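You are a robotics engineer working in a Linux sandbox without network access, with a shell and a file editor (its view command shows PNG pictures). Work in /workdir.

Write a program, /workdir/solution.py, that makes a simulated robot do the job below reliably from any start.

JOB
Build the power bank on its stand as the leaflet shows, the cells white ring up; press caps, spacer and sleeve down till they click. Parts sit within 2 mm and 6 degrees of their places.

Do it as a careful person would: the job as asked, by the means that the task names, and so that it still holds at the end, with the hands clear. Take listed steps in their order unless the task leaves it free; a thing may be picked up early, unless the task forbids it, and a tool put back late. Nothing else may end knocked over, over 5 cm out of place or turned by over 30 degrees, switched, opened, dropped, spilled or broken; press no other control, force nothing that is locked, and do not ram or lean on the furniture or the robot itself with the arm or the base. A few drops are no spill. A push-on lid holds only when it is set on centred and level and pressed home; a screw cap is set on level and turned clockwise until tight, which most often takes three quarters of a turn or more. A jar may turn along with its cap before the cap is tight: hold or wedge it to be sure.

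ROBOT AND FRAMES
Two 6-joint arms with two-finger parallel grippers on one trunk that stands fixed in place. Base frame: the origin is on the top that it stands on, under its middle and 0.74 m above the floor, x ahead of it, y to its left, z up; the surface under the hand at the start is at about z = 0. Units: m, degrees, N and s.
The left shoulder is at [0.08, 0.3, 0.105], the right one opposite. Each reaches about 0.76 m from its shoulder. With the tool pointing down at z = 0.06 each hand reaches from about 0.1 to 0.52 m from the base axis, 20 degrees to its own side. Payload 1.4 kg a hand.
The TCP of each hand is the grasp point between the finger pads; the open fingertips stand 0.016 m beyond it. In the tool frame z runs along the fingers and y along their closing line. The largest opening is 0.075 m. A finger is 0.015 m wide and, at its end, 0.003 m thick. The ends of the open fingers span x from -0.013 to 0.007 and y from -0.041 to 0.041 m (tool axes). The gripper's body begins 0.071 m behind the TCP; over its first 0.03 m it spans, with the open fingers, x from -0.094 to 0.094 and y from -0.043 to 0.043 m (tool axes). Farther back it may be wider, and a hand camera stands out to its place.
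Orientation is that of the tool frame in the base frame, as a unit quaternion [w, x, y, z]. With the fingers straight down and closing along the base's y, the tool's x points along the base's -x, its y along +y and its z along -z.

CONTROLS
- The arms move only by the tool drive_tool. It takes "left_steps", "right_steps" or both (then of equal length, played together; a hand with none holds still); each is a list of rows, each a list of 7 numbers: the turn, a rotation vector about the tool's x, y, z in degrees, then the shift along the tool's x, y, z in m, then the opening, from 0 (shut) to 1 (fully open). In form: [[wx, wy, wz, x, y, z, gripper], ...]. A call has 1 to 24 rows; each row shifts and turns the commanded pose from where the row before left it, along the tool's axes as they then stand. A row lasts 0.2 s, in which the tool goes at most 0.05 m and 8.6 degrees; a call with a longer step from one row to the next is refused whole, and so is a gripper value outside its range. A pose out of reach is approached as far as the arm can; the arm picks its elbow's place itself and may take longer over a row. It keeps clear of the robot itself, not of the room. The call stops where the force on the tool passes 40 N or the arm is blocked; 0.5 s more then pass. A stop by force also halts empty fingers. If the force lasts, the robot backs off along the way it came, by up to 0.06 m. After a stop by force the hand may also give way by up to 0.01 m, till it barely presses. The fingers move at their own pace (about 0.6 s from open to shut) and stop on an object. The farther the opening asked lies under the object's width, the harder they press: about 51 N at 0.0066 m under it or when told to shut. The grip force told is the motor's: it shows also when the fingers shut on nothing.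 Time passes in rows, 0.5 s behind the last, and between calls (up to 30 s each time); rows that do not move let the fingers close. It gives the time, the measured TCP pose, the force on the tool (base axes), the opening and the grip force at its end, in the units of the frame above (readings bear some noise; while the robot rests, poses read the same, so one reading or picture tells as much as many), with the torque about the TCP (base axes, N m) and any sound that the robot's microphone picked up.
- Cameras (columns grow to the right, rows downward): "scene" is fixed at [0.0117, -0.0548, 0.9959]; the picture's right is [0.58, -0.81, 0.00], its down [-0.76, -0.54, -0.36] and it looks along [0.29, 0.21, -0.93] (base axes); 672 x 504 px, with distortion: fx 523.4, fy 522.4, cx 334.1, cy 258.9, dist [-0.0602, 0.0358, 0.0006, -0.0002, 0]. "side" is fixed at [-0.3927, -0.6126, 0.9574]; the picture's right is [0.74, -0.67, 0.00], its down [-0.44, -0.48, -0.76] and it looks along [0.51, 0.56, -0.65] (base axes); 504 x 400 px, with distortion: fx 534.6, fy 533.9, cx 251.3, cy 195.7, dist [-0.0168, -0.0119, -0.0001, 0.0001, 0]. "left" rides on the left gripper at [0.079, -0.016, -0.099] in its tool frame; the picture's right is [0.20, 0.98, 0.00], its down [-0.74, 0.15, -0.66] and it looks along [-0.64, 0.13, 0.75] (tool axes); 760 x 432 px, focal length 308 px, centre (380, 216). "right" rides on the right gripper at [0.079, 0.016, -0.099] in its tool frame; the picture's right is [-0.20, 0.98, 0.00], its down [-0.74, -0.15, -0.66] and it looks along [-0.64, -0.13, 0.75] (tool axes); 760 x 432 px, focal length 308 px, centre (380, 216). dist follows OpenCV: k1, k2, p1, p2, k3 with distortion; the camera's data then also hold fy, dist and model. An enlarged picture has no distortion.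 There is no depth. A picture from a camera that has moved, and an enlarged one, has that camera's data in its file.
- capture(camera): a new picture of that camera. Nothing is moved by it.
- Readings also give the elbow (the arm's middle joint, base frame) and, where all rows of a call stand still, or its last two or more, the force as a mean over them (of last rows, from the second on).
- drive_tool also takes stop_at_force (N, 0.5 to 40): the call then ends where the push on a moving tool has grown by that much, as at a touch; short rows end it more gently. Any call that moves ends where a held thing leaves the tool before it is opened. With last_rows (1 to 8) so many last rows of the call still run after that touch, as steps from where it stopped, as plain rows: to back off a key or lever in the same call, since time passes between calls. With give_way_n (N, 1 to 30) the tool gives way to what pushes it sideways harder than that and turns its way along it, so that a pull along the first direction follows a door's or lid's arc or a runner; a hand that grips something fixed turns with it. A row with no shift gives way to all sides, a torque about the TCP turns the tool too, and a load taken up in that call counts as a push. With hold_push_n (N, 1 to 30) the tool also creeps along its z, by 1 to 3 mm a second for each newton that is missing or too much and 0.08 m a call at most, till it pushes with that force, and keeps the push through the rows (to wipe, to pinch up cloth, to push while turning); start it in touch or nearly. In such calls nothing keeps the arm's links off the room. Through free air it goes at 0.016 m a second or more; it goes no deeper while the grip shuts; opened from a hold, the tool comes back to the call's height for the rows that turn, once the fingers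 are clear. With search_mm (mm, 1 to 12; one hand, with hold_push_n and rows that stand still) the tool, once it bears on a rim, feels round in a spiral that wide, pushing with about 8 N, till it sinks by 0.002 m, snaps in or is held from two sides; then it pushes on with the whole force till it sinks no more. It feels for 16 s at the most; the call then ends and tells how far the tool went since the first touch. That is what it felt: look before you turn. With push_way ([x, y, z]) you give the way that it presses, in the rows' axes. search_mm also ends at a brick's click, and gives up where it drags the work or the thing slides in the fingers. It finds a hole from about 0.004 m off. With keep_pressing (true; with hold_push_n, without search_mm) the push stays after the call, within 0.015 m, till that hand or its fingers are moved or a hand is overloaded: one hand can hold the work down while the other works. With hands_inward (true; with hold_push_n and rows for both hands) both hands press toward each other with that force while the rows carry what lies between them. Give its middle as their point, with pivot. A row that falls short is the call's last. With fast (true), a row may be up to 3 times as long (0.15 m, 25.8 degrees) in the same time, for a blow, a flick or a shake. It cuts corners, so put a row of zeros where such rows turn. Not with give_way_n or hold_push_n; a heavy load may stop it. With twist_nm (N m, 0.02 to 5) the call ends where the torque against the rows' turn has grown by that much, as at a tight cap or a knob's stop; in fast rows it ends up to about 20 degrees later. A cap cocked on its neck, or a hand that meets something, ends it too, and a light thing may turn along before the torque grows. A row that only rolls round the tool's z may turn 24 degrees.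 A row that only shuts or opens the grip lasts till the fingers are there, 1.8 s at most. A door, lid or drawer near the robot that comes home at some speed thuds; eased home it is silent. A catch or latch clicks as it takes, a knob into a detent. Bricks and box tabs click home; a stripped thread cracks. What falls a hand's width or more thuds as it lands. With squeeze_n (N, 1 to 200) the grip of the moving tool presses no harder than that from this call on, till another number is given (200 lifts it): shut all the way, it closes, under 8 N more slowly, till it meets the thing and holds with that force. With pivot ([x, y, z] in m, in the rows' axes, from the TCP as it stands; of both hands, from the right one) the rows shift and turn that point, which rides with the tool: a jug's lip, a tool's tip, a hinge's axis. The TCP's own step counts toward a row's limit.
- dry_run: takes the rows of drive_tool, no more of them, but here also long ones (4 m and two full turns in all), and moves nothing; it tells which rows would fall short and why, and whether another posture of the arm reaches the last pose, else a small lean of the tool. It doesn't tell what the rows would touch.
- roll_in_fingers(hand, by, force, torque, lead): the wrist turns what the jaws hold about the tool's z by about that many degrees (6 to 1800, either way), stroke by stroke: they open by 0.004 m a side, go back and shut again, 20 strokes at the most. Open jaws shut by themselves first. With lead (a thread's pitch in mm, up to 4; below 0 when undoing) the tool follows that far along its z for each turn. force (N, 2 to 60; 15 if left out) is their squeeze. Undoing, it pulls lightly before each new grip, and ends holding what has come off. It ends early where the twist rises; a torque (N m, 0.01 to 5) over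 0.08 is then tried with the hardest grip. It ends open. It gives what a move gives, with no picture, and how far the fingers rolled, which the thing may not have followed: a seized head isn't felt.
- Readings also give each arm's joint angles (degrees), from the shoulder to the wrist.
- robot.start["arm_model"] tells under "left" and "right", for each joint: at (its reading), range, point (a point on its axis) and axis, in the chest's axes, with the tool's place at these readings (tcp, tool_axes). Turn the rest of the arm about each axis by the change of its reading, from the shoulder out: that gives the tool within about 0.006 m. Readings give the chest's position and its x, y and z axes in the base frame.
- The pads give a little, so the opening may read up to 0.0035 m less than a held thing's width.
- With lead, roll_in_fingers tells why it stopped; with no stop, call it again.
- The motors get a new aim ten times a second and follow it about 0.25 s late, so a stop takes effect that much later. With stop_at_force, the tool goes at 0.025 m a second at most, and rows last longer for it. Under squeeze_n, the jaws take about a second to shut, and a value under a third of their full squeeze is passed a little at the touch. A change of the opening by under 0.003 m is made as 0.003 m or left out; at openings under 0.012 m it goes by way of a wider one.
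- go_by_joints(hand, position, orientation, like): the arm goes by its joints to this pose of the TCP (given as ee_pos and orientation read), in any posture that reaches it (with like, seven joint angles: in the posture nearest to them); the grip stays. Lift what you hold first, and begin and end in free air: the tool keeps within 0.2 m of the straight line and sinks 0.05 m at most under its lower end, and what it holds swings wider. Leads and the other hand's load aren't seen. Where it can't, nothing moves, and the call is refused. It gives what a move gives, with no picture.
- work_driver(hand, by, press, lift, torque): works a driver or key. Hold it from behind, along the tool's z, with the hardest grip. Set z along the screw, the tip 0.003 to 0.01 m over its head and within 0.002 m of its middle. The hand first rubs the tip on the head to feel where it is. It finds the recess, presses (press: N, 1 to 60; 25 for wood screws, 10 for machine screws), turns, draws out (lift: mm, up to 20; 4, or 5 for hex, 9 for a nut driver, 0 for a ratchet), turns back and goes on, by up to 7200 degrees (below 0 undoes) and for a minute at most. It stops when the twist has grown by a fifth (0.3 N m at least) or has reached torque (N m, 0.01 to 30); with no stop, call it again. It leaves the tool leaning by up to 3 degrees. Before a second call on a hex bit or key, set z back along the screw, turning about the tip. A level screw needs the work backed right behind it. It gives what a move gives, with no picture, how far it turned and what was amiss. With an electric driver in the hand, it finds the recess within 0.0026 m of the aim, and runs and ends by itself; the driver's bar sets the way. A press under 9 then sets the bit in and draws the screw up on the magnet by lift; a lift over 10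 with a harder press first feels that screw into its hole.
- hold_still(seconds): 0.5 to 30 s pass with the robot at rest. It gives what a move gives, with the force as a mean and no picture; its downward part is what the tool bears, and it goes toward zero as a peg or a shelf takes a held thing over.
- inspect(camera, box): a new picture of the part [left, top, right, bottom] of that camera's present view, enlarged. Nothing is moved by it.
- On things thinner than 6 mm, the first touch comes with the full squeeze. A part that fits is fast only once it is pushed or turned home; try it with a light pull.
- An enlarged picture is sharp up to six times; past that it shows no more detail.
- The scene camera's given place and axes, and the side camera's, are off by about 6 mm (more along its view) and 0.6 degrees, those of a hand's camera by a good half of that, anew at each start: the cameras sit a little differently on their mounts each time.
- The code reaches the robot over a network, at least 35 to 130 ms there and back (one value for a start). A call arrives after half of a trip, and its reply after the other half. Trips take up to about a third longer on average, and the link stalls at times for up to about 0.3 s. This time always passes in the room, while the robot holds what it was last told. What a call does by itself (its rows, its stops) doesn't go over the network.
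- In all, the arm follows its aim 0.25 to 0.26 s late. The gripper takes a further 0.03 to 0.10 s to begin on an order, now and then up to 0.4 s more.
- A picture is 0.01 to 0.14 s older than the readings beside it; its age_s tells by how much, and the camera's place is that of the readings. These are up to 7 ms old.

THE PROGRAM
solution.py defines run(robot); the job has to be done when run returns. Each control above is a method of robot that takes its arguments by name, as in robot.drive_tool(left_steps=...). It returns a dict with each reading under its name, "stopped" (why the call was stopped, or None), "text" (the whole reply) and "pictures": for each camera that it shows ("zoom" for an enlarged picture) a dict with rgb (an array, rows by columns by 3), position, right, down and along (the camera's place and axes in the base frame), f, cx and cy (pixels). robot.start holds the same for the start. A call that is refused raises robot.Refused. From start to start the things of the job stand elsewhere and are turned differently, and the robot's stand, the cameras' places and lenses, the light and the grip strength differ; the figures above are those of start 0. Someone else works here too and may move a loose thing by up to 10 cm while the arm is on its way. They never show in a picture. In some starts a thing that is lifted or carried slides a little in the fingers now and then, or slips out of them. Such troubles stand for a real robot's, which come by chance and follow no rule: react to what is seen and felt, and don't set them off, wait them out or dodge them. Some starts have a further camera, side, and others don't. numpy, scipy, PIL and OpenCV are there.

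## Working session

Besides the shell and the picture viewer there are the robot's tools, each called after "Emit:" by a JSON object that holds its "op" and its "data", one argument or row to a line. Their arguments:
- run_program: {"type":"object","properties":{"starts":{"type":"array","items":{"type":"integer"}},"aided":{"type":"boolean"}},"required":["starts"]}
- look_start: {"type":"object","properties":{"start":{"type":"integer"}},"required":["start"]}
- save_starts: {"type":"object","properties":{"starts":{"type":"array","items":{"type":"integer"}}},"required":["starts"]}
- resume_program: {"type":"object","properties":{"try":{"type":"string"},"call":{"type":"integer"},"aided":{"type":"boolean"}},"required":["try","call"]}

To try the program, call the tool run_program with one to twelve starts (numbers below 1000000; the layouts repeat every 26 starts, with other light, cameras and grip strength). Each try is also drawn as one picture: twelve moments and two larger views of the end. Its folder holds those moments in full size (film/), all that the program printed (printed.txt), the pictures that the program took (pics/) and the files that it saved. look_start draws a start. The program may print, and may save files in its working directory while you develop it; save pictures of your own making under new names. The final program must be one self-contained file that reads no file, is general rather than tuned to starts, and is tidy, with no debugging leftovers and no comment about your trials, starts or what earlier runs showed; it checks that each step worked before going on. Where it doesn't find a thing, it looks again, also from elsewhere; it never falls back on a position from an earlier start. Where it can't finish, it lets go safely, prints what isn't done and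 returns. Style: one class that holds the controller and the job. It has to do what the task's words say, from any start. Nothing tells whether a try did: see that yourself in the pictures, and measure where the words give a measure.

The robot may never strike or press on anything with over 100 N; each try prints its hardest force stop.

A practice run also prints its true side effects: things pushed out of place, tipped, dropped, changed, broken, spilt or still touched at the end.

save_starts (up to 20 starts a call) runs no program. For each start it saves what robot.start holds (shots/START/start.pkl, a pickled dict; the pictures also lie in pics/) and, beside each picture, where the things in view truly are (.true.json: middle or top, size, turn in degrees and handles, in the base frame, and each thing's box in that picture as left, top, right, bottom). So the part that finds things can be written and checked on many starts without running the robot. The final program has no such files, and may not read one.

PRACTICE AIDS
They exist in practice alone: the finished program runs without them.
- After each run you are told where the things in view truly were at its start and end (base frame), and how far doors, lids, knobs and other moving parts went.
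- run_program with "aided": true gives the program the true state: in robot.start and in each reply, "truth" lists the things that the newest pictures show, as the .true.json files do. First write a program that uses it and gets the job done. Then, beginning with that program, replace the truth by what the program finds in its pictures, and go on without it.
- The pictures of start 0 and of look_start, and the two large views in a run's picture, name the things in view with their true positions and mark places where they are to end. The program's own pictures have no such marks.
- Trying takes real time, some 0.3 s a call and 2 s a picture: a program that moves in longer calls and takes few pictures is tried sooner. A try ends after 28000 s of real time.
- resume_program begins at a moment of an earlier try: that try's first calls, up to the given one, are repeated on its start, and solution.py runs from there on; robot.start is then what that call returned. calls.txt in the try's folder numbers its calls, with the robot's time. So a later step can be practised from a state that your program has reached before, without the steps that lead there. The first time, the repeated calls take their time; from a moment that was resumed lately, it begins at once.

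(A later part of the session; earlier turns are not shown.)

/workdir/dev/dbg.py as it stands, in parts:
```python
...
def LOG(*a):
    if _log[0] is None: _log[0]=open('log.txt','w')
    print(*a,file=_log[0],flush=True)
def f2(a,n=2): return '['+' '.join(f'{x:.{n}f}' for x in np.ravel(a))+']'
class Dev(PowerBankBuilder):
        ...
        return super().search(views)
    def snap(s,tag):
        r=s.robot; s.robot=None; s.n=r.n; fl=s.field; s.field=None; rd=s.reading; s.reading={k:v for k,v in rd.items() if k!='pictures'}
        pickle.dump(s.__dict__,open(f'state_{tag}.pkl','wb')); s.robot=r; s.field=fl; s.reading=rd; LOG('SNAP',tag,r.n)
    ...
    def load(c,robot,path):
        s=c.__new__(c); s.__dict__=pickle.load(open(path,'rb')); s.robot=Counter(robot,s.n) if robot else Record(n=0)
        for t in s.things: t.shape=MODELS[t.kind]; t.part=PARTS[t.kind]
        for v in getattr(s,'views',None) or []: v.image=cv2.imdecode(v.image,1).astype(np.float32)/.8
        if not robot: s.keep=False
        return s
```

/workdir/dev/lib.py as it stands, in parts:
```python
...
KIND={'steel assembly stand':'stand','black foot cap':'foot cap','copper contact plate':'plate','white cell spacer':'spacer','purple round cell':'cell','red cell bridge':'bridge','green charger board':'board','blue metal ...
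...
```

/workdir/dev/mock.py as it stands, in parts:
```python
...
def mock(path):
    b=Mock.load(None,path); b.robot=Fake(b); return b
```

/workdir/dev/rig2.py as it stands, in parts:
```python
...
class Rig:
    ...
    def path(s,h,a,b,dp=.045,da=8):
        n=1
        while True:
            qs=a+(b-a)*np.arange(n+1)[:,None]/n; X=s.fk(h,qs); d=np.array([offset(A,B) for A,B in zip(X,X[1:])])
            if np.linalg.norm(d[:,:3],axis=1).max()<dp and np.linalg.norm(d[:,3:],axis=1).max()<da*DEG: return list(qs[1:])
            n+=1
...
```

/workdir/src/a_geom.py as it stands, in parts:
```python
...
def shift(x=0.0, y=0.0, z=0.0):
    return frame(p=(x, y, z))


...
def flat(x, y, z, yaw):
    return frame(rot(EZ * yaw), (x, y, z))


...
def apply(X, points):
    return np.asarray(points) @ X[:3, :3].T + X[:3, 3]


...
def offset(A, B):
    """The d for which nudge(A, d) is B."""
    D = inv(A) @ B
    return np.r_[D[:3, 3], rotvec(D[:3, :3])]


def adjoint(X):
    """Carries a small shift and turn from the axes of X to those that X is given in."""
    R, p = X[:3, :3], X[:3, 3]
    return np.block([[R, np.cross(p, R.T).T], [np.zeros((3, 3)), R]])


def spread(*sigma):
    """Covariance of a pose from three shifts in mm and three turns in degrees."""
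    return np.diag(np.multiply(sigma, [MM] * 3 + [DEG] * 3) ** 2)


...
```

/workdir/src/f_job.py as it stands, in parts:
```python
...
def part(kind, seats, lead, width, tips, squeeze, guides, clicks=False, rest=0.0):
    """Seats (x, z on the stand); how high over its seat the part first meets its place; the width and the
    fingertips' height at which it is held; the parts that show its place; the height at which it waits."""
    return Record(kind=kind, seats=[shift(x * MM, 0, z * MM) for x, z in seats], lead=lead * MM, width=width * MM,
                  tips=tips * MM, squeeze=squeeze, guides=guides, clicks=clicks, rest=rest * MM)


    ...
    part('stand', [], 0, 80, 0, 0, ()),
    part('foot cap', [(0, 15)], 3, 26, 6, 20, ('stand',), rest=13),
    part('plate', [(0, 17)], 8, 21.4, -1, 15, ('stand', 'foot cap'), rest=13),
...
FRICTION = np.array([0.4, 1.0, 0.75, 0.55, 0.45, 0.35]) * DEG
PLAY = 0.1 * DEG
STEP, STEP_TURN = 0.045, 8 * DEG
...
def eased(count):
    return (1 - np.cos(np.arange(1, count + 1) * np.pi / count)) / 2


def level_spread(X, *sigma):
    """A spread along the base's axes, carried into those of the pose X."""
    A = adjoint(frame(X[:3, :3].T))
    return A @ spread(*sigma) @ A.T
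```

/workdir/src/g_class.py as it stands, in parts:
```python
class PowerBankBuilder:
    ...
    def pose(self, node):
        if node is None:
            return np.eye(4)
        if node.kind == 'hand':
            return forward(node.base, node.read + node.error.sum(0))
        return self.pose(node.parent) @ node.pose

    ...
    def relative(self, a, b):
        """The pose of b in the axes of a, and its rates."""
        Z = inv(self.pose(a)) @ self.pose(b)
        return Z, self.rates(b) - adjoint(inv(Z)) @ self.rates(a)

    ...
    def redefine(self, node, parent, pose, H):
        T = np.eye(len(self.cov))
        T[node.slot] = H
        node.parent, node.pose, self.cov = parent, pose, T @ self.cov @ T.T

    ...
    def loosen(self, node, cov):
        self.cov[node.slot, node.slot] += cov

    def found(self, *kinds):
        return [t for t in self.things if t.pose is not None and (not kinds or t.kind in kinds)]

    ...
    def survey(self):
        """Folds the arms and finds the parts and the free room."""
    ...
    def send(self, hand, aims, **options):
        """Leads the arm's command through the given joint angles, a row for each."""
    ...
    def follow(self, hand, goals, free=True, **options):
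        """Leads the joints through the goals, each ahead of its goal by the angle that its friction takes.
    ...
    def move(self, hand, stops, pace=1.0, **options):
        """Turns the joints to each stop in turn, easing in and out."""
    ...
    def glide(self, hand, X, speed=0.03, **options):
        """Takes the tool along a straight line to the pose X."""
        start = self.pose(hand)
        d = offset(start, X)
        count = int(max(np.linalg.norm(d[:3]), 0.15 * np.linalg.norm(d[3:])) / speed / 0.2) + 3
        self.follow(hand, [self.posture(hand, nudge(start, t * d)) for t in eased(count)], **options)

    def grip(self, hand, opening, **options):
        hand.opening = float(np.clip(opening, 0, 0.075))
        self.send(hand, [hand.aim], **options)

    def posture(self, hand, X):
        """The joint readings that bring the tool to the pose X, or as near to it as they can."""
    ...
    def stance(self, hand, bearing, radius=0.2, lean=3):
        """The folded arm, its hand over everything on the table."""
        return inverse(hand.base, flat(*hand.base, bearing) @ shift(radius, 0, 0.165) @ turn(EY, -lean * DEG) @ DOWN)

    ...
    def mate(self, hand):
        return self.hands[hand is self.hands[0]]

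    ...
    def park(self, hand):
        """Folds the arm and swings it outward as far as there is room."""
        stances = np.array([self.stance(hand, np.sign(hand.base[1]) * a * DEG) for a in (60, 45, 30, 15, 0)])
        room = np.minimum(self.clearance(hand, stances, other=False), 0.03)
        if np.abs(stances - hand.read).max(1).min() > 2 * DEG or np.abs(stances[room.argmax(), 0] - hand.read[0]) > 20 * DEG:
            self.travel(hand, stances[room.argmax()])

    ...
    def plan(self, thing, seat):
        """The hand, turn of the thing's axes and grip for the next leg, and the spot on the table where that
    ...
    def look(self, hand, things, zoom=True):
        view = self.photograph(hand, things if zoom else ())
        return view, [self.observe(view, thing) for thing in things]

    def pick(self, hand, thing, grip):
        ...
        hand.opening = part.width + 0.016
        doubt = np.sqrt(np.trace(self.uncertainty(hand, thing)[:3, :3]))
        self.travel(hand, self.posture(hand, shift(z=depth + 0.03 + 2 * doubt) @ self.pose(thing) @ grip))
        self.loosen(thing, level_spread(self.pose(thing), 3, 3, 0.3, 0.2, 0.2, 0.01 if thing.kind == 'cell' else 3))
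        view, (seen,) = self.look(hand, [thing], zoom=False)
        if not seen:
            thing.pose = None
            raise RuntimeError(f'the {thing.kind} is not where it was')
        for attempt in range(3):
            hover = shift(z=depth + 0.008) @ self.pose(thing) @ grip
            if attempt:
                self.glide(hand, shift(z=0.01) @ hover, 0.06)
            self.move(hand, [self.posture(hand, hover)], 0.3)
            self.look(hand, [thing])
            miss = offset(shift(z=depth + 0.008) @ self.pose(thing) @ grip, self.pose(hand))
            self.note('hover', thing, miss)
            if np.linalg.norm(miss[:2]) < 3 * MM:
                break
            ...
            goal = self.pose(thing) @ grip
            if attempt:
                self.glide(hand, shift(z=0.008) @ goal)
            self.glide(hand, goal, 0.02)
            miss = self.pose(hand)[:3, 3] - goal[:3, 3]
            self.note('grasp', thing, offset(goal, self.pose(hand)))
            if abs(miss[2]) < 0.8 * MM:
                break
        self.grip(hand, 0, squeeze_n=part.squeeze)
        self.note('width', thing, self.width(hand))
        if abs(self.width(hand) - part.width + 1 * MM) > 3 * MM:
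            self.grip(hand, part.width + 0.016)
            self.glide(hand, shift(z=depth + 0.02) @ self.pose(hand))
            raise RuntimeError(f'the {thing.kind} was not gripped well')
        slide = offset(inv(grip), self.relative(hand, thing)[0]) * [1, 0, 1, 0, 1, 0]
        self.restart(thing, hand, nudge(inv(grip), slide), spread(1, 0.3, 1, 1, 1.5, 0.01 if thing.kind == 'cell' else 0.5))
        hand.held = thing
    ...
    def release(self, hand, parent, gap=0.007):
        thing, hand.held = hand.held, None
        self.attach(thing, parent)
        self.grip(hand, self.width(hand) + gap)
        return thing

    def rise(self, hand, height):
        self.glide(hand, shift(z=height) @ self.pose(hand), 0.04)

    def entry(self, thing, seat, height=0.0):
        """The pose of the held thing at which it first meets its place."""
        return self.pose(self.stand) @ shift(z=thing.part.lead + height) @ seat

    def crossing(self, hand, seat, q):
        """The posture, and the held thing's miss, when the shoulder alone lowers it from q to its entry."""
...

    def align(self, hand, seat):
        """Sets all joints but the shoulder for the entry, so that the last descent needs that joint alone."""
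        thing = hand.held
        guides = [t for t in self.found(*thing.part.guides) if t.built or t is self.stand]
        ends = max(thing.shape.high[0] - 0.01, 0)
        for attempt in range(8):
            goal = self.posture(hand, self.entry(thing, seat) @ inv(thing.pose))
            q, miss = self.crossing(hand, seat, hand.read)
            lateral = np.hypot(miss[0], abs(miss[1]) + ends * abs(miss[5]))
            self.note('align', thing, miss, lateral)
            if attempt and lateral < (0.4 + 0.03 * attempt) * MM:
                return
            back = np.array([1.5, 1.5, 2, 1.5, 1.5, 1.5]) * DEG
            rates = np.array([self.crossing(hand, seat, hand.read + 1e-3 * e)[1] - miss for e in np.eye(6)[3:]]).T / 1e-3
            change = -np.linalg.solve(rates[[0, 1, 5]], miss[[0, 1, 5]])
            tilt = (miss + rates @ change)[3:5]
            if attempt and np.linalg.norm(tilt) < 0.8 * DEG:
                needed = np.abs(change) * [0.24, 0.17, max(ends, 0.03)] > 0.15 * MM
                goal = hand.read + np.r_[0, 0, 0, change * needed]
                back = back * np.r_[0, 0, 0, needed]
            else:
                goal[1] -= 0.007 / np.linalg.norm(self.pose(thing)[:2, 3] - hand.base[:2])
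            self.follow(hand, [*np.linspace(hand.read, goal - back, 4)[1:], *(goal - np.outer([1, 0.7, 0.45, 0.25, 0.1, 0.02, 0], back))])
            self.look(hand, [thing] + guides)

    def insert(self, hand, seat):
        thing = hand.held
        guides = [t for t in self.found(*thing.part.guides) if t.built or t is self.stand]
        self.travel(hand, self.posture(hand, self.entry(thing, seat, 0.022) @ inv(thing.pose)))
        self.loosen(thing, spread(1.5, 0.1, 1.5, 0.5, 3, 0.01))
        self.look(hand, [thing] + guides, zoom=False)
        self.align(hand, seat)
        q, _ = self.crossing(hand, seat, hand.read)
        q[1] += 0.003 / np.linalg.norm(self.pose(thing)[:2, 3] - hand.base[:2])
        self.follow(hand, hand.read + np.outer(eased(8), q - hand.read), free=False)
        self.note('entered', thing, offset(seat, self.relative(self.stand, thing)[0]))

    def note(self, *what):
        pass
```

Emit:
{"op": "run_program", "data": {
  "starts": [0]
}}

```text
start 0: the program crashed; ended at 53 s after 47 calls; force stops 0; side effects: none; picture: runs/018_start0/film.png
truly, at the start (base frame, m): steel assembly stand middle [0.276, 0.114, 0.009], turned -171.0 degrees; copper contact plate middle [0.26, 0.334, 0.015], turned -116.0 degrees; purple round cell middle [0.047, 0.105, 0.033], turned 92.0 degrees; purple round cell middle [0.416, -0.122, 0.033], turned -12.0 degrees; purple round cell middle [0.447, 0.064, 0.033], turned 91.0 degrees; purple round cell middle [0.386, 0.137, 0.033], turned 151.0 degrees; purple round cell middle [0.454, 0.113, 0.033], turned 128.0 degrees; red cell bridge middle [0.466, 0.3, 0.008], turned -89.0 degrees; green charger board middle [0.361, 0.285, 0.018], turned -116.0 degrees; black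 foot cap middle [0.21, 0.358, 0.018], turned -116.0 degrees; white cell spacer middle [0.112, -0.001, 0.011], turned -58.0 degrees; blue metal sleeve middle [0.455, -0.024, 0.043], turned -94.0 degrees; grey top cap middle [0.205, -0.016, 0.004], turned -119.0 degrees; orange dust cap middle [0.258, -0.11, 0.005], turned 24.0 degrees; orange dust cap middle [0.125, 0.169, 0.005], turned -95.0 degrees; teal phone back middle [0.324, -0.39, 0.031], turned -90.0 degrees
truly, at the end (base frame, m): steel assembly stand middle [0.276, 0.114, 0.009], turned -171.0 degrees; copper contact plate middle [0.26, 0.334, 0.015], turned -116.0 degrees; purple round cell middle [0.047, 0.105, 0.033], turned 92.0 degrees; purple round cell middle [0.416, -0.122, 0.033], turned -12.0 degrees; purple round cell middle [0.447, 0.064, 0.033], turned 91.0 degrees; purple round cell middle [0.386, 0.137, 0.033], turned 151.0 degrees; purple round cell middle [0.454, 0.113, 0.033], turned 128.0 degrees; red cell bridge middle [0.466, 0.3, 0.008], turned -89.0 degrees; green charger board middle [0.361, 0.285, 0.018], turned -116.0 degrees; black foot cap middle [0.208, 0.359, 0.018], turned -116.0 degrees; white cell spacer middle [0.112, -0.001, 0.011], turned -58.0 degrees; blue metal sleeve middle [0.455, -0.024, 0.043], turned -94.0 degrees; grey top cap middle [0.205, -0.016, 0.004], turned -119.0 degrees; orange dust cap middle [0.258, -0.11, 0.005], turned 24.0 degrees; orange dust cap middle [0.125, 0.169, 0.005], turned -95.0 degrees; long parts board middle [0.285, 0.321, 0.007], turned -116.0 degrees
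missing []
Traceback (most recent call last):
  File "solution.py", line 9, in run
    b.pick(p.hand,t,p.grip); b.snap('picked')
    ~~~~~~^^^^^^^^^^^^^^^^^
  File "/workdir/src/g_class.py", line 541, in pick
    raise RuntimeError(f'the {thing.kind} was not gripped well')
RuntimeError: the foot cap was not gripped well
```

```bash
cd /workdir; sed -n '/SNAP survey/,$p' runs/018_start0/log.txt | cut -c1-170
```

```text
SNAP survey 34
34 PLAN foot cap [213 357 13] left lean 0 cost 0.2 
34 route right 0.0 [45 -8 12 -60 -8 13 -60 -8 13]
35    mv r 22 t34 d [-105.0 -0.5 0.3 0.1 -0.7 -0.3] miss [-0.30 -0.72 0.56 0.26 -0.80 -0.90] F [1.4 -0.8 0.3]
35 route left 0.0 [-45 -9 13 30 -15 40 30 -15 40]
36    mv l 23 t39 d [75.4 -6.1 26.5 -16.4 -0.7 -32.5] miss [0.04 -0.10 -0.06 0.03 0.19 0.45] F [2.1 0.6 1.1]
37 observe foot cap left f307 OK m1.00 s1.00 [-1.2 0.7 0.5 0.0 0.1 0.1]
38    mv l 5 t41 d [0.0 1.4 5.0 -6.1 -0.2 -0.5] miss [0.20 0.73 0.26 -0.28 0.11 0.23] F [0.7 0.4 1.0]
39 observe foot cap left f531 OK m1.00 s1.00 [-0.6 0.3 0.3 0.1 0.2 0.0]
39 hover foot cap [-0.26 1.16 3.12 -0.42 0.35 0.06]
40    mv l 5 t43 d [-0.2 0.3 1.8 -2.6 -0.2 -0.2] miss [-0.02 0.83 -0.22 0.12 0.05 0.04] F [-1.5 -0.6 1.1]
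40 grasp foot cap [0.36 0.38 1.20 -0.48 0.61 0.06]
41    mv l 4 t44 d [0.0 -1.5 -1.2 1.9 -0.0 -0.0] miss [-0.12 0.10 0.22 -0.24 0.15 0.04] F [0.2 1.0 -0.7]
42    mv l 4 t46 d [0.1 0.6 1.2 -1.9 -0.1 -0.0] miss [0.18 0.52 0.29 -0.44 0.04 0.04] F [0.4 0.3 0.6]
42 grasp foot cap [-0.03 0.76 2.59 -0.24 0.29 -0.14]
43    mv l 4 t47 d [-0.2 -1.2 -1.7 2.5 -0.0 -0.0] miss [-0.12 0.09 -0.08 0.06 0.14 -0.06] F [0.4 0.2 -0.7]
44    mv l 5 t48 d [0.1 0.6 1.5 -2.2 -0.1 0.1] miss [0.28 0.02 0.09 0.16 0.04 0.14] F [0.1 -0.4 0.8]
44 grasp foot cap [0.41 1.45 0.29 -0.18 0.21 -0.14]
45 width foot cap 28.60
47    mv l 6 t53 d [0.0 -1.8 -4.3 6.2 -0.0 0.0] miss [-0.10 -0.27 0.03 -0.16 0.00 -0.10] F [-0.3 -0.1 -0.1]
```

```bash
cd /workdir; ls runs/018_start0 | head -20; cp solution.py dev/exp_foot.py; cat > solution.py <<'E'
import sys; sys.path.insert(0,'/workdir/dev')
from dbg import *
PROF={'a':(3,[.5,0]),'b':(3,[.75,.5,.25,0]),'c':(3,[.7,.45,.25,.1,.02,0]),'d':(1.5,[.7,.45,.25,.1,.02,0]),'e':(3,[0]),'f':(3,[.4,.13,0]),'g':(6,[.6,.3,.1,0]),'h':(1.5,[0]),'i':(3,list(np.linspace(1,0,15)[1:]**2))}
def run(robot):
    b=Dev(robot); h=b.hands[0]; rng=np.random.default_rng(1); out=[]
    for k,q0 in enumerate([b.stance(h,0,.3,0)+[0,.2,.1,-.3,0,0]]):
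        b.move(h,[q0]); 
        for rep in range(9):
            for name,(B,pr) in PROF.items():
                g=q0+rng.uniform(-.7,.7,6)*DEG; B=B*DEG*np.ones(6)
                b.send(h,[g-B-2*FRICTION*.5,g-B-2*FRICTION,g-B-2*FRICTION,g-B]+[g-B*t for t in pr]); out.append((name,(g-h.read)/DEG))
    pickle.dump(out,open('out.pkl','wb'))
E
```

```text
calls.txt
film
film.png
log.txt
obs.pkl
pics
printed.txt
solution.py
state_search34.pkl
state_survey.pkl
view000.jpg
view001.jpg
view002.jpg
view003.jpg
view004.jpg
view005.jpg
view006.jpg
view007.jpg
view008.jpg
view009.jpg
```

Emit:
{"op": "run_program", "data": {
  "starts": [0,26]
}}

```text
start 0: the program ran to its end; ended at 205 s after 82 calls; force stops 0; side effects: none; picture: runs/019_start0/film.png
truly, at the start (base frame, m): steel assembly stand middle [0.276, 0.114, 0.009], turned -171.0 degrees; copper contact plate middle [0.26, 0.334, 0.015], turned -116.0 degrees; purple round cell middle [0.047, 0.105, 0.033], turned 92.0 degrees; purple round cell middle [0.416, -0.122, 0.033], turned -12.0 degrees; purple round cell middle [0.447, 0.064, 0.033], turned 91.0 degrees; purple round cell middle [0.386, 0.137, 0.033], turned 151.0 degrees; purple round cell middle [0.454, 0.113, 0.033], turned 128.0 degrees; red cell bridge middle [0.466, 0.3, 0.008], turned -89.0 degrees; green charger board middle [0.361, 0.285, 0.018], turned -116.0 degrees; black foot cap middle [0.21, 0.358, 0.018], turned -116.0 degrees; white cell spacer middle [0.112, -0.001, 0.011], turned -58.0 degrees; blue metal sleeve middle [0.455, -0.024, 0.043], turned -94.0 degrees; grey top cap middle [0.205, -0.016, 0.004], turned -119.0 degrees; orange dust cap middle [0.258, -0.11, 0.005], turned 24.0 degrees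; orange dust cap middle [0.125, 0.169, 0.005], turned -95.0 degrees; teal phone back middle [0.324, -0.39, 0.031], turned -90.0 degrees
truly, at the end (base frame, m): steel assembly stand middle [0.276, 0.114, 0.009], turned -171.0 degrees; copper contact plate middle [0.26, 0.334, 0.015], turned -116.0 degrees; purple round cell middle [0.047, 0.105, 0.033], turned 92.0 degrees; purple round cell middle [0.416, -0.122, 0.033], turned -12.0 degrees; purple round cell middle [0.447, 0.064, 0.033], turned 91.0 degrees; purple round cell middle [0.386, 0.137, 0.033], turned 151.0 degrees; purple round cell middle [0.454, 0.113, 0.033], turned 128.0 degrees; red cell bridge middle [0.466, 0.3, 0.008], turned -89.0 degrees; green charger board middle [0.361, 0.285, 0.018], turned -116.0 degrees; black foot cap middle [0.21, 0.358, 0.018], turned -116.0 degrees; white cell spacer middle [0.112, -0.001, 0.011], turned -58.0 degrees; blue metal sleeve middle [0.455, -0.024, 0.043], turned -94.0 degrees; grey top cap middle [0.205, -0.016, 0.004], turned -119.0 degrees; orange dust cap middle [0.258, -0.11, 0.005], turned 24.0 degrees; orange dust cap middle [0.125, 0.169, 0.005], turned -95.0 degrees; teal phone back middle [0.324, -0.39, 0.031], turned -90.0 degrees

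start 26: the program ran to its end; ended at 205 s after 82 calls; force stops 0; side effects: none; picture: runs/019_start26/film.png
truly, at the start (base frame, m): steel assembly stand middle [0.276, 0.114, 0.009], turned -171.0 degrees; copper contact plate middle [0.26, 0.334, 0.015], turned -116.0 degrees; purple round cell middle [0.047, 0.105, 0.033], turned 92.0 degrees; purple round cell middle [0.416, -0.122, 0.033], turned -12.0 degrees; purple round cell middle [0.447, 0.064, 0.033], turned 91.0 degrees; purple round cell middle [0.386, 0.137, 0.033], turned 151.0 degrees; purple round cell middle [0.454, 0.113, 0.033], turned 128.0 degrees; red cell bridge middle [0.466, 0.3, 0.008], turned -89.0 degrees; green charger board middle [0.361, 0.285, 0.018], turned -116.0 degrees; black foot cap middle [0.21, 0.358, 0.018], turned -116.0 degrees; white cell spacer middle [0.112, -0.001, 0.011], turned -58.0 degrees; blue metal sleeve middle [0.455, -0.024, 0.043], turned -94.0 degrees; grey top cap middle [0.205, -0.016, 0.004], turned -119.0 degrees; orange dust cap middle [0.258, -0.11, 0.005], turned 24.0 degrees; orange dust cap middle [0.125, 0.169, 0.005], turned -95.0 degrees; teal phone back middle [0.324, -0.39, 0.031], turned -90.0 degrees
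truly, at the end (base frame, m): steel assembly stand middle [0.276, 0.114, 0.009], turned -171.0 degrees; copper contact plate middle [0.26, 0.334, 0.015], turned -116.0 degrees; purple round cell middle [0.047, 0.105, 0.033], turned 92.0 degrees; purple round cell middle [0.416, -0.122, 0.033], turned -12.0 degrees; purple round cell middle [0.447, 0.064, 0.033], turned 91.0 degrees; purple round cell middle [0.386, 0.137, 0.033], turned 151.0 degrees; purple round cell middle [0.454, 0.113, 0.033], turned 128.0 degrees; red cell bridge middle [0.466, 0.3, 0.008], turned -89.0 degrees; green charger board middle [0.361, 0.285, 0.018], turned -116.0 degrees; black foot cap middle [0.21, 0.358, 0.018], turned -116.0 degrees; white cell spacer middle [0.112, -0.001, 0.011], turned -58.0 degrees; blue metal sleeve middle [0.455, -0.024, 0.043], turned -94.0 degrees; grey top cap middle [0.205, -0.016, 0.004], turned -119.0 degrees; orange dust cap middle [0.258, -0.11, 0.005], turned 24.0 degrees; orange dust cap middle [0.125, 0.169, 0.005], turned -95.0 degrees; teal phone back middle [0.324, -0.39, 0.031], turned -90.0 degrees
```

```bash
cd /workdir; python3 - <<'E'
import pickle,numpy as np
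np.set_printoptions(precision=2,suppress=True,linewidth=200)
for s in (0,26):
    o=pickle.load(open(f'runs/019_start{s}/out.pkl','rb'))
    for n in 'abcdefghi':
        a=np.array([x for k,x in o if k==n]); print(s,n,a.mean(0),a.std(0,ddof=1))
E
```

```text
0 a [ 0.2   1.33 -0.14  1.39  0.76  0.59] [0.14 0.17 0.29 0.21 0.13 0.16]
0 b [0.35 1.36 0.16 1.26 0.64 0.52] [0.14 0.17 0.36 0.33 0.08 0.16]
0 c [0.34 1.27 0.37 1.15 0.58 0.34] [0.15 0.23 0.36 0.23 0.09 0.13]
0 d [0.34 1.36 0.19 1.2  0.57 0.43] [0.07 0.15 0.32 0.13 0.08 0.16]
0 e [0.25 1.17 0.08 1.39 0.71 0.68] [0.2  0.28 0.47 0.28 0.06 0.21]
0 f [0.33 1.37 0.2  1.25 0.64 0.55] [0.15 0.23 0.23 0.16 0.09 0.17]
0 g [0.24 1.19 0.44 1.13 0.62 0.5 ] [0.11 0.38 0.61 0.34 0.11 0.25]
0 h [0.16 1.09 0.43 1.25 0.64 0.53] [0.24 0.2  0.33 0.27 0.12 0.19]
0 i [0.28 1.34 0.3  1.11 0.58 0.35] [0.12 0.21 0.23 0.09 0.11 0.08]
26 a [0.16 1.07 0.72 0.66 0.73 0.68] [0.18 0.25 0.44 0.3  0.1  0.13]
26 b [0.3  1.13 0.99 0.48 0.64 0.46] [0.2  0.28 0.33 0.11 0.14 0.18]
26 c [0.43 1.16 0.83 0.47 0.45 0.53] [0.08 0.17 0.25 0.15 0.04 0.11]
26 d [0.37 1.19 0.87 0.42 0.49 0.42] [0.1  0.2  0.3  0.18 0.07 0.17]
26 e [0.3  0.94 1.14 0.32 0.67 0.8 ] [0.2  0.15 0.25 0.19 0.17 0.19]
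26 f [0.34 1.23 0.95 0.44 0.62 0.52] [0.16 0.16 0.23 0.13 0.11 0.18]
26 g [0.23 1.15 0.95 0.46 0.73 0.47] [0.12 0.27 0.38 0.29 0.1  0.12]
26 h [0.23 1.2  1.06 0.37 0.69 0.59] [0.21 0.43 0.58 0.31 0.09 0.23]
26 i [0.35 1.09 0.85 0.36 0.46 0.44] [0.09 0.2  0.26 0.15 0.1  0.15]
```

```bash
cd /workdir; export OMP_NUM_THREADS=1
python3 - <<'E'
p='/workdir/src/g_class.py'; s=open(p).read()
a=s.index("        for attempt in range(3):\n            hover ="); b=s.index("        self.grip(hand, 0, squeeze_n")
s=s[:a]+'''        self.move(hand, [self.posture(hand, shift(z=depth + 0.012) @ self.pose(thing) @ grip)], 0.3)
        self.look(hand, [thing])
        self.lower(hand, self.pose(thing) @ grip)
'''+s[b:]
a=s.index("    def align(self"); b=s.index("    def insert(self")
s=s[:a]+'''    def align(self, hand, seat, guides):
        """Sets all joints but the shoulder for the entry, so that the last descent needs that joint alone.
        Each round turns just the joints whose own scatter is less than the miss that they mend."""
        thing = hand.held
        ends = max(thing.shape.high[0] - 0.01, 0.003)
        weights = np.array([1, 1, 0, 0.03, 0.03, ends]) / MM
        goal = self.posture(hand, self.entry(thing, seat) @ inv(thing.pose))
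        goal[1] -= 0.008 / self.reach(hand)
        for attempt in range(12):
            self.approach(hand, goal)
            self.look(hand, [thing] + guides)
            miss = self.crossing(hand, seat, hand.read)[1]
            lateral = np.hypot(miss[0], abs(miss[1]) + ends * abs(miss[5]))
            self.note('align', thing, miss, lateral)
            if lateral < (0.35 + 0.03 * attempt) * MM and np.linalg.norm(miss[3:5]) < 1.3 * DEG:
                return
            rates = np.array([self.crossing(hand, seat, hand.read + 1e-3 * e)[1] - miss for e in np.eye(6)]).T / 1e-3
            goal = hand.read + best_turns(rates * weights[:, None], miss * weights)
            gap = (self.crossing(hand, seat, goal)[0][1] - goal[1]) * self.reach(hand)
            if not 0.0055 < gap < 0.013:
                goal[1] += (gap - 0.008) / self.reach(hand)

'''+s[b:]
s=s.replace("        self.align(hand, seat)\n","        self.align(hand, seat, guides)\n")
s=s.replace("q[1] += 0.003 / np.linalg.norm(self.pose(thing)[:2, 3] - hand.base[:2])","q[1] += 0.003 / self.reach(hand)")
s=s.replace('''    def grip(self, hand, opening''','''    def approach(self, hand, goal):
        """Brings the joints that are off the goal to it, slowly and always from the same side."""
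        back = BACK * (np.abs(goal - hand.read) > 1e-9)
        start = np.minimum(np.maximum(goal - back, LIMITS[0]), np.where(back > 0, np.maximum(hand.read, goal - back), goal))
        self.follow(hand, [*(hand.read + np.outer(eased(3 + int(np.abs(start - hand.read).max() / (3 * DEG))), start - hand.read)),
                           *(goal + np.outer(np.linspace(1, 0, 10) ** 2, start - goal))])

    def lower(self, hand, X, within=0.7 * MM):
        """Takes the tool straight down to the pose X, and mends its height with the shoulder."""
        self.glide(hand, X, 0.02)
        for _ in range(6):
            self.note('lowered', offset(X, self.pose(hand)))
            high = self.pose(hand)[2, 3] - X[2, 3]
            if abs(high) < within:
                return
            self.approach(hand, hand.read + np.eye(6)[1] * high / self.reach(hand))

    def reach(self, hand):
        """The shoulder's lever."""
        return np.linalg.norm(self.pose(hand)[:2, 3] - hand.base[:2]) - SHOULDER[0]

    def grip(self, hand, opening''')
s=s.replace("        start = np.minimum(np.maximum(goal - back, LIMITS[0]), np.where(back > 0, np.maximum(hand.read, goal - back), goal))\n","        start = np.maximum(goal - back, LIMITS[0])\n")
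open(p,'w').write(s)
p='/workdir/src/f_job.py'; s=open(p).read()
s=s.replace("PLAY = 0.1","SCATTER = np.array([0.1, 0.2, 0.27, 0.15, 0.08, 0.13]) * DEG\nBACK = np.array([1.3, 1.5, 1.8, 1.5, 1.3, 1.5]) * DEG\nPLAY = 0.1")
s=s.replace("part('foot cap', [(0, 15)], 3, 26, 6, 20,","part('foot cap', [(0, 15)], 3, 29.4, 2.2, 20,")
s=s.replace('''def level_spread(''','''def best_turns(rates, miss):
    """The joint turns, the shoulder's left out, that promise the least miss when their own scatter is counted."""
    options = []
    for chosen in itertools.product((0, 1), (0,), (0, 1), (0, 1), (0, 1), (0, 1)):
        A = rates * chosen
        turns = -np.linalg.solve(A.T @ A + 20 * np.eye(6), A.T @ miss)
        if any(chosen):
            options.append((np.sum((miss + A @ turns) ** 2) + 0.4 * np.sum((A * SCATTER) ** 2), turns * chosen))
    return min(options, key=lambda option: option[0])[1]


def level_spread(''')
open(p,'w').write(s)
p='/workdir/dev/dbg.py'; s=open(p).read()
s=s.replace("    def snap(s,tag):","""    def tell(s,*kinds):
        T=getattr(s.robot,'seen',None)
        if not T: return
        st=[t for t in T if 'stand' in t['name']]
        if st: s.tstand=st[0]
        S=inv(flat(*s.tstand['centre'][:2],0,s.tstand['yaw']*DEG))
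        for t in T:
            c=apply(S,t['centre'])
            if KIND.get(t['name']) in kinds and np.linalg.norm(c[:2])<.07: LOG('   TRUE',KIND[t['name']],f2(c*1e3,1),t['foot_top_z'],'yaw',(t['yaw']-s.tstand['yaw']+90)%180-90,'tilt',t.get('tilt'))
    def snap(s,tag):""")
open(p,'w').write(s)
E
cat > dev/steps.py <<'E'
from dbg import *
def place(b,t,seat,deep=.004):
    p=b.plan(t,seat); b.park(b.mate(p.hand)); h=p.hand
    b.redefine(t,None,t.pose@p.turn,adjoint(inv(p.turn))@b.rates(t))
    b.pick(h,t,p.grip); b.snap('picked_'+t.kind)
    b.insert(h,seat)
    b.glide(h,b.pose(b.stand)@shift(z=-deep)@seat@inv(t.pose),.015,free=False)
    b.look(h,[t,b.stand]); b.note('seated',t,offset(seat,b.relative(b.stand,t)[0])); b.tell(t.kind); b.snap('seated_'+t.kind)
    return h
def leave(b,h,seat):
    t=b.release(h,b.stand); t.built=True; b.rise(h,t.shape.high[2]-t.part.tips+.025); b.loosen(t,spread(1,1,3,1,1,1))
    b.look(h,[b.stand,t]); b.note('left',t,offset(seat,b.relative(b.stand,t)[0])); b.tell(t.kind); b.snap('left_'+t.kind)
E
cat > solution.py <<'E'
import sys; sys.path.insert(0,'/workdir/dev')
from steps import *
def run(robot):
    b=Dev(robot); b.survey(); b.snap('survey')
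    for k in ('foot cap','plate'):
        t=b.found(k)[0]; seat=t.part.seats[0]; h=place(b,t,seat,.002 if k=='foot cap' else -.004); leave(b,h,seat)
E
cat > /tmp/b.py <<'E'
import sys; sys.path.insert(0,'/workdir/dev')
from mock import *
from steps import *
b=mock(f'/workdir/runs/017_start0/state_survey.pkl')
for k in ('foot cap','plate','spacer'):
    t=b.found(k)[0]; seat=t.part.seats[0]; h=place(b,t,seat); leave(b,h,seat)
E
python3 /tmp/b.py; cut -c1-140 /tmp/mock.log | grep -v mv | head -20
```

```text
0 PLAN foot cap [213 357 13] left lean 0 cost 0.2 
0 route right 0.0 [45 -8 13 -60 -8 13 -60 -8 13]
1 route left 0.0 [-45 -9 14 30 -15 40 30 -15 40]
6 lowered [0.35 0.26 0.41 -0.08 0.09 0.01]
7 width foot cap 29.40
8 route left 0.0 [30 -14 43 -34 13 16 -34 13 16]
12 align foot cap [0.45 -0.06 -0.00 -0.00 -0.08 -0.04] 0.46
14 align foot cap [0.21 -0.14 -0.00 -0.07 0.00 -0.24] 0.39
16 align foot cap [0.21 -0.14 -0.00 -0.07 0.00 -0.24] 0.39
17 entered foot cap [-0.49 0.52 0.06 0.37 0.46 -0.24]
19 seated foot cap [-0.32 0.12 -4.24 0.02 0.10 0.06]
22 left foot cap [-0.32 0.12 -4.24 0.02 0.10 0.06]
22 PLAN plate [264 332 13] left lean 0 cost 0.0 
22 route left 0.0 [-34 13 16 19 -6 35 19 -6 35]
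27 lowered [-0.19 -0.22 -0.08 0.07 -0.03 0.00]
28 width plate 21.40
29 route left 0.0 [19 -6 37 -34 13 16 -34 13 16]
33 align plate [-0.11 -0.08 -0.00 -0.04 0.01 -0.04] 0.15
34 entered plate [-0.71 0.48 5.25 0.37 0.44 -0.04]
36 seated plate [-0.46 0.22 -4.05 0.02 0.08 -0.04]
```

Emit:
{"op": "run_program", "data": {
  "starts": [0],
  "aided": true
}}

```text
start 0: the program ran to its end; ended at 135 s after 95 calls; force stops 0; side effects: none; picture: runs/020_start0/film.png
truly, at the start (base frame, m): steel assembly stand middle [0.276, 0.114, 0.009], turned -171.0 degrees; copper contact plate middle [0.26, 0.334, 0.015], turned -116.0 degrees; purple round cell middle [0.047, 0.105, 0.033], turned 92.0 degrees; purple round cell middle [0.416, -0.122, 0.033], turned -12.0 degrees; purple round cell middle [0.447, 0.064, 0.033], turned 91.0 degrees; purple round cell middle [0.386, 0.137, 0.033], turned 151.0 degrees; purple round cell middle [0.454, 0.113, 0.033], turned 128.0 degrees; red cell bridge middle [0.466, 0.3, 0.008], turned -89.0 degrees; green charger board middle [0.361, 0.285, 0.018], turned -116.0 degrees; black foot cap middle [0.21, 0.358, 0.018], turned -116.0 degrees; white cell spacer middle [0.112, -0.001, 0.011], turned -58.0 degrees; blue metal sleeve middle [0.455, -0.024, 0.043], turned -94.0 degrees; grey top cap middle [0.205, -0.016, 0.004], turned -119.0 degrees; orange dust cap middle [0.258, -0.11, 0.005], turned 24.0 degrees; orange dust cap middle [0.125, 0.169, 0.005], turned -95.0 degrees; teal phone back middle [0.324, -0.39, 0.031], turned -90.0 degrees
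truly, at the end (base frame, m): steel assembly stand middle [0.276, 0.114, 0.009], turned -171.0 degrees; copper contact plate middle [0.275, 0.114, 0.022], turned -170.0 degrees; purple round cell middle [0.047, 0.105, 0.033], turned 92.0 degrees; purple round cell middle [0.416, -0.122, 0.033], turned -12.0 degrees; purple round cell middle [0.447, 0.064, 0.033], turned 91.0 degrees; purple round cell middle [0.386, 0.137, 0.033], turned 151.0 degrees; purple round cell middle [0.454, 0.113, 0.033], turned 128.0 degrees; red cell bridge middle [0.466, 0.3, 0.008], turned -89.0 degrees; green charger board middle [0.361, 0.285, 0.018], turned -116.0 degrees; black foot cap middle [0.276, 0.114, 0.02], turned -171.0 degrees; white cell spacer middle [0.112, -0.001, 0.011], turned -58.0 degrees; blue metal sleeve middle [0.455, -0.024, 0.043], turned -94.0 degrees; grey top cap middle [0.205, -0.016, 0.004], turned -119.0 degrees; orange dust cap middle [0.258, -0.11, 0.005], turned 24.0 degrees; orange dust cap middle [0.125, 0.169, 0.005], turned -95.0 degrees; black cell holder middle [0.354, -0.045, 0.008], turned -90.0 degrees
```

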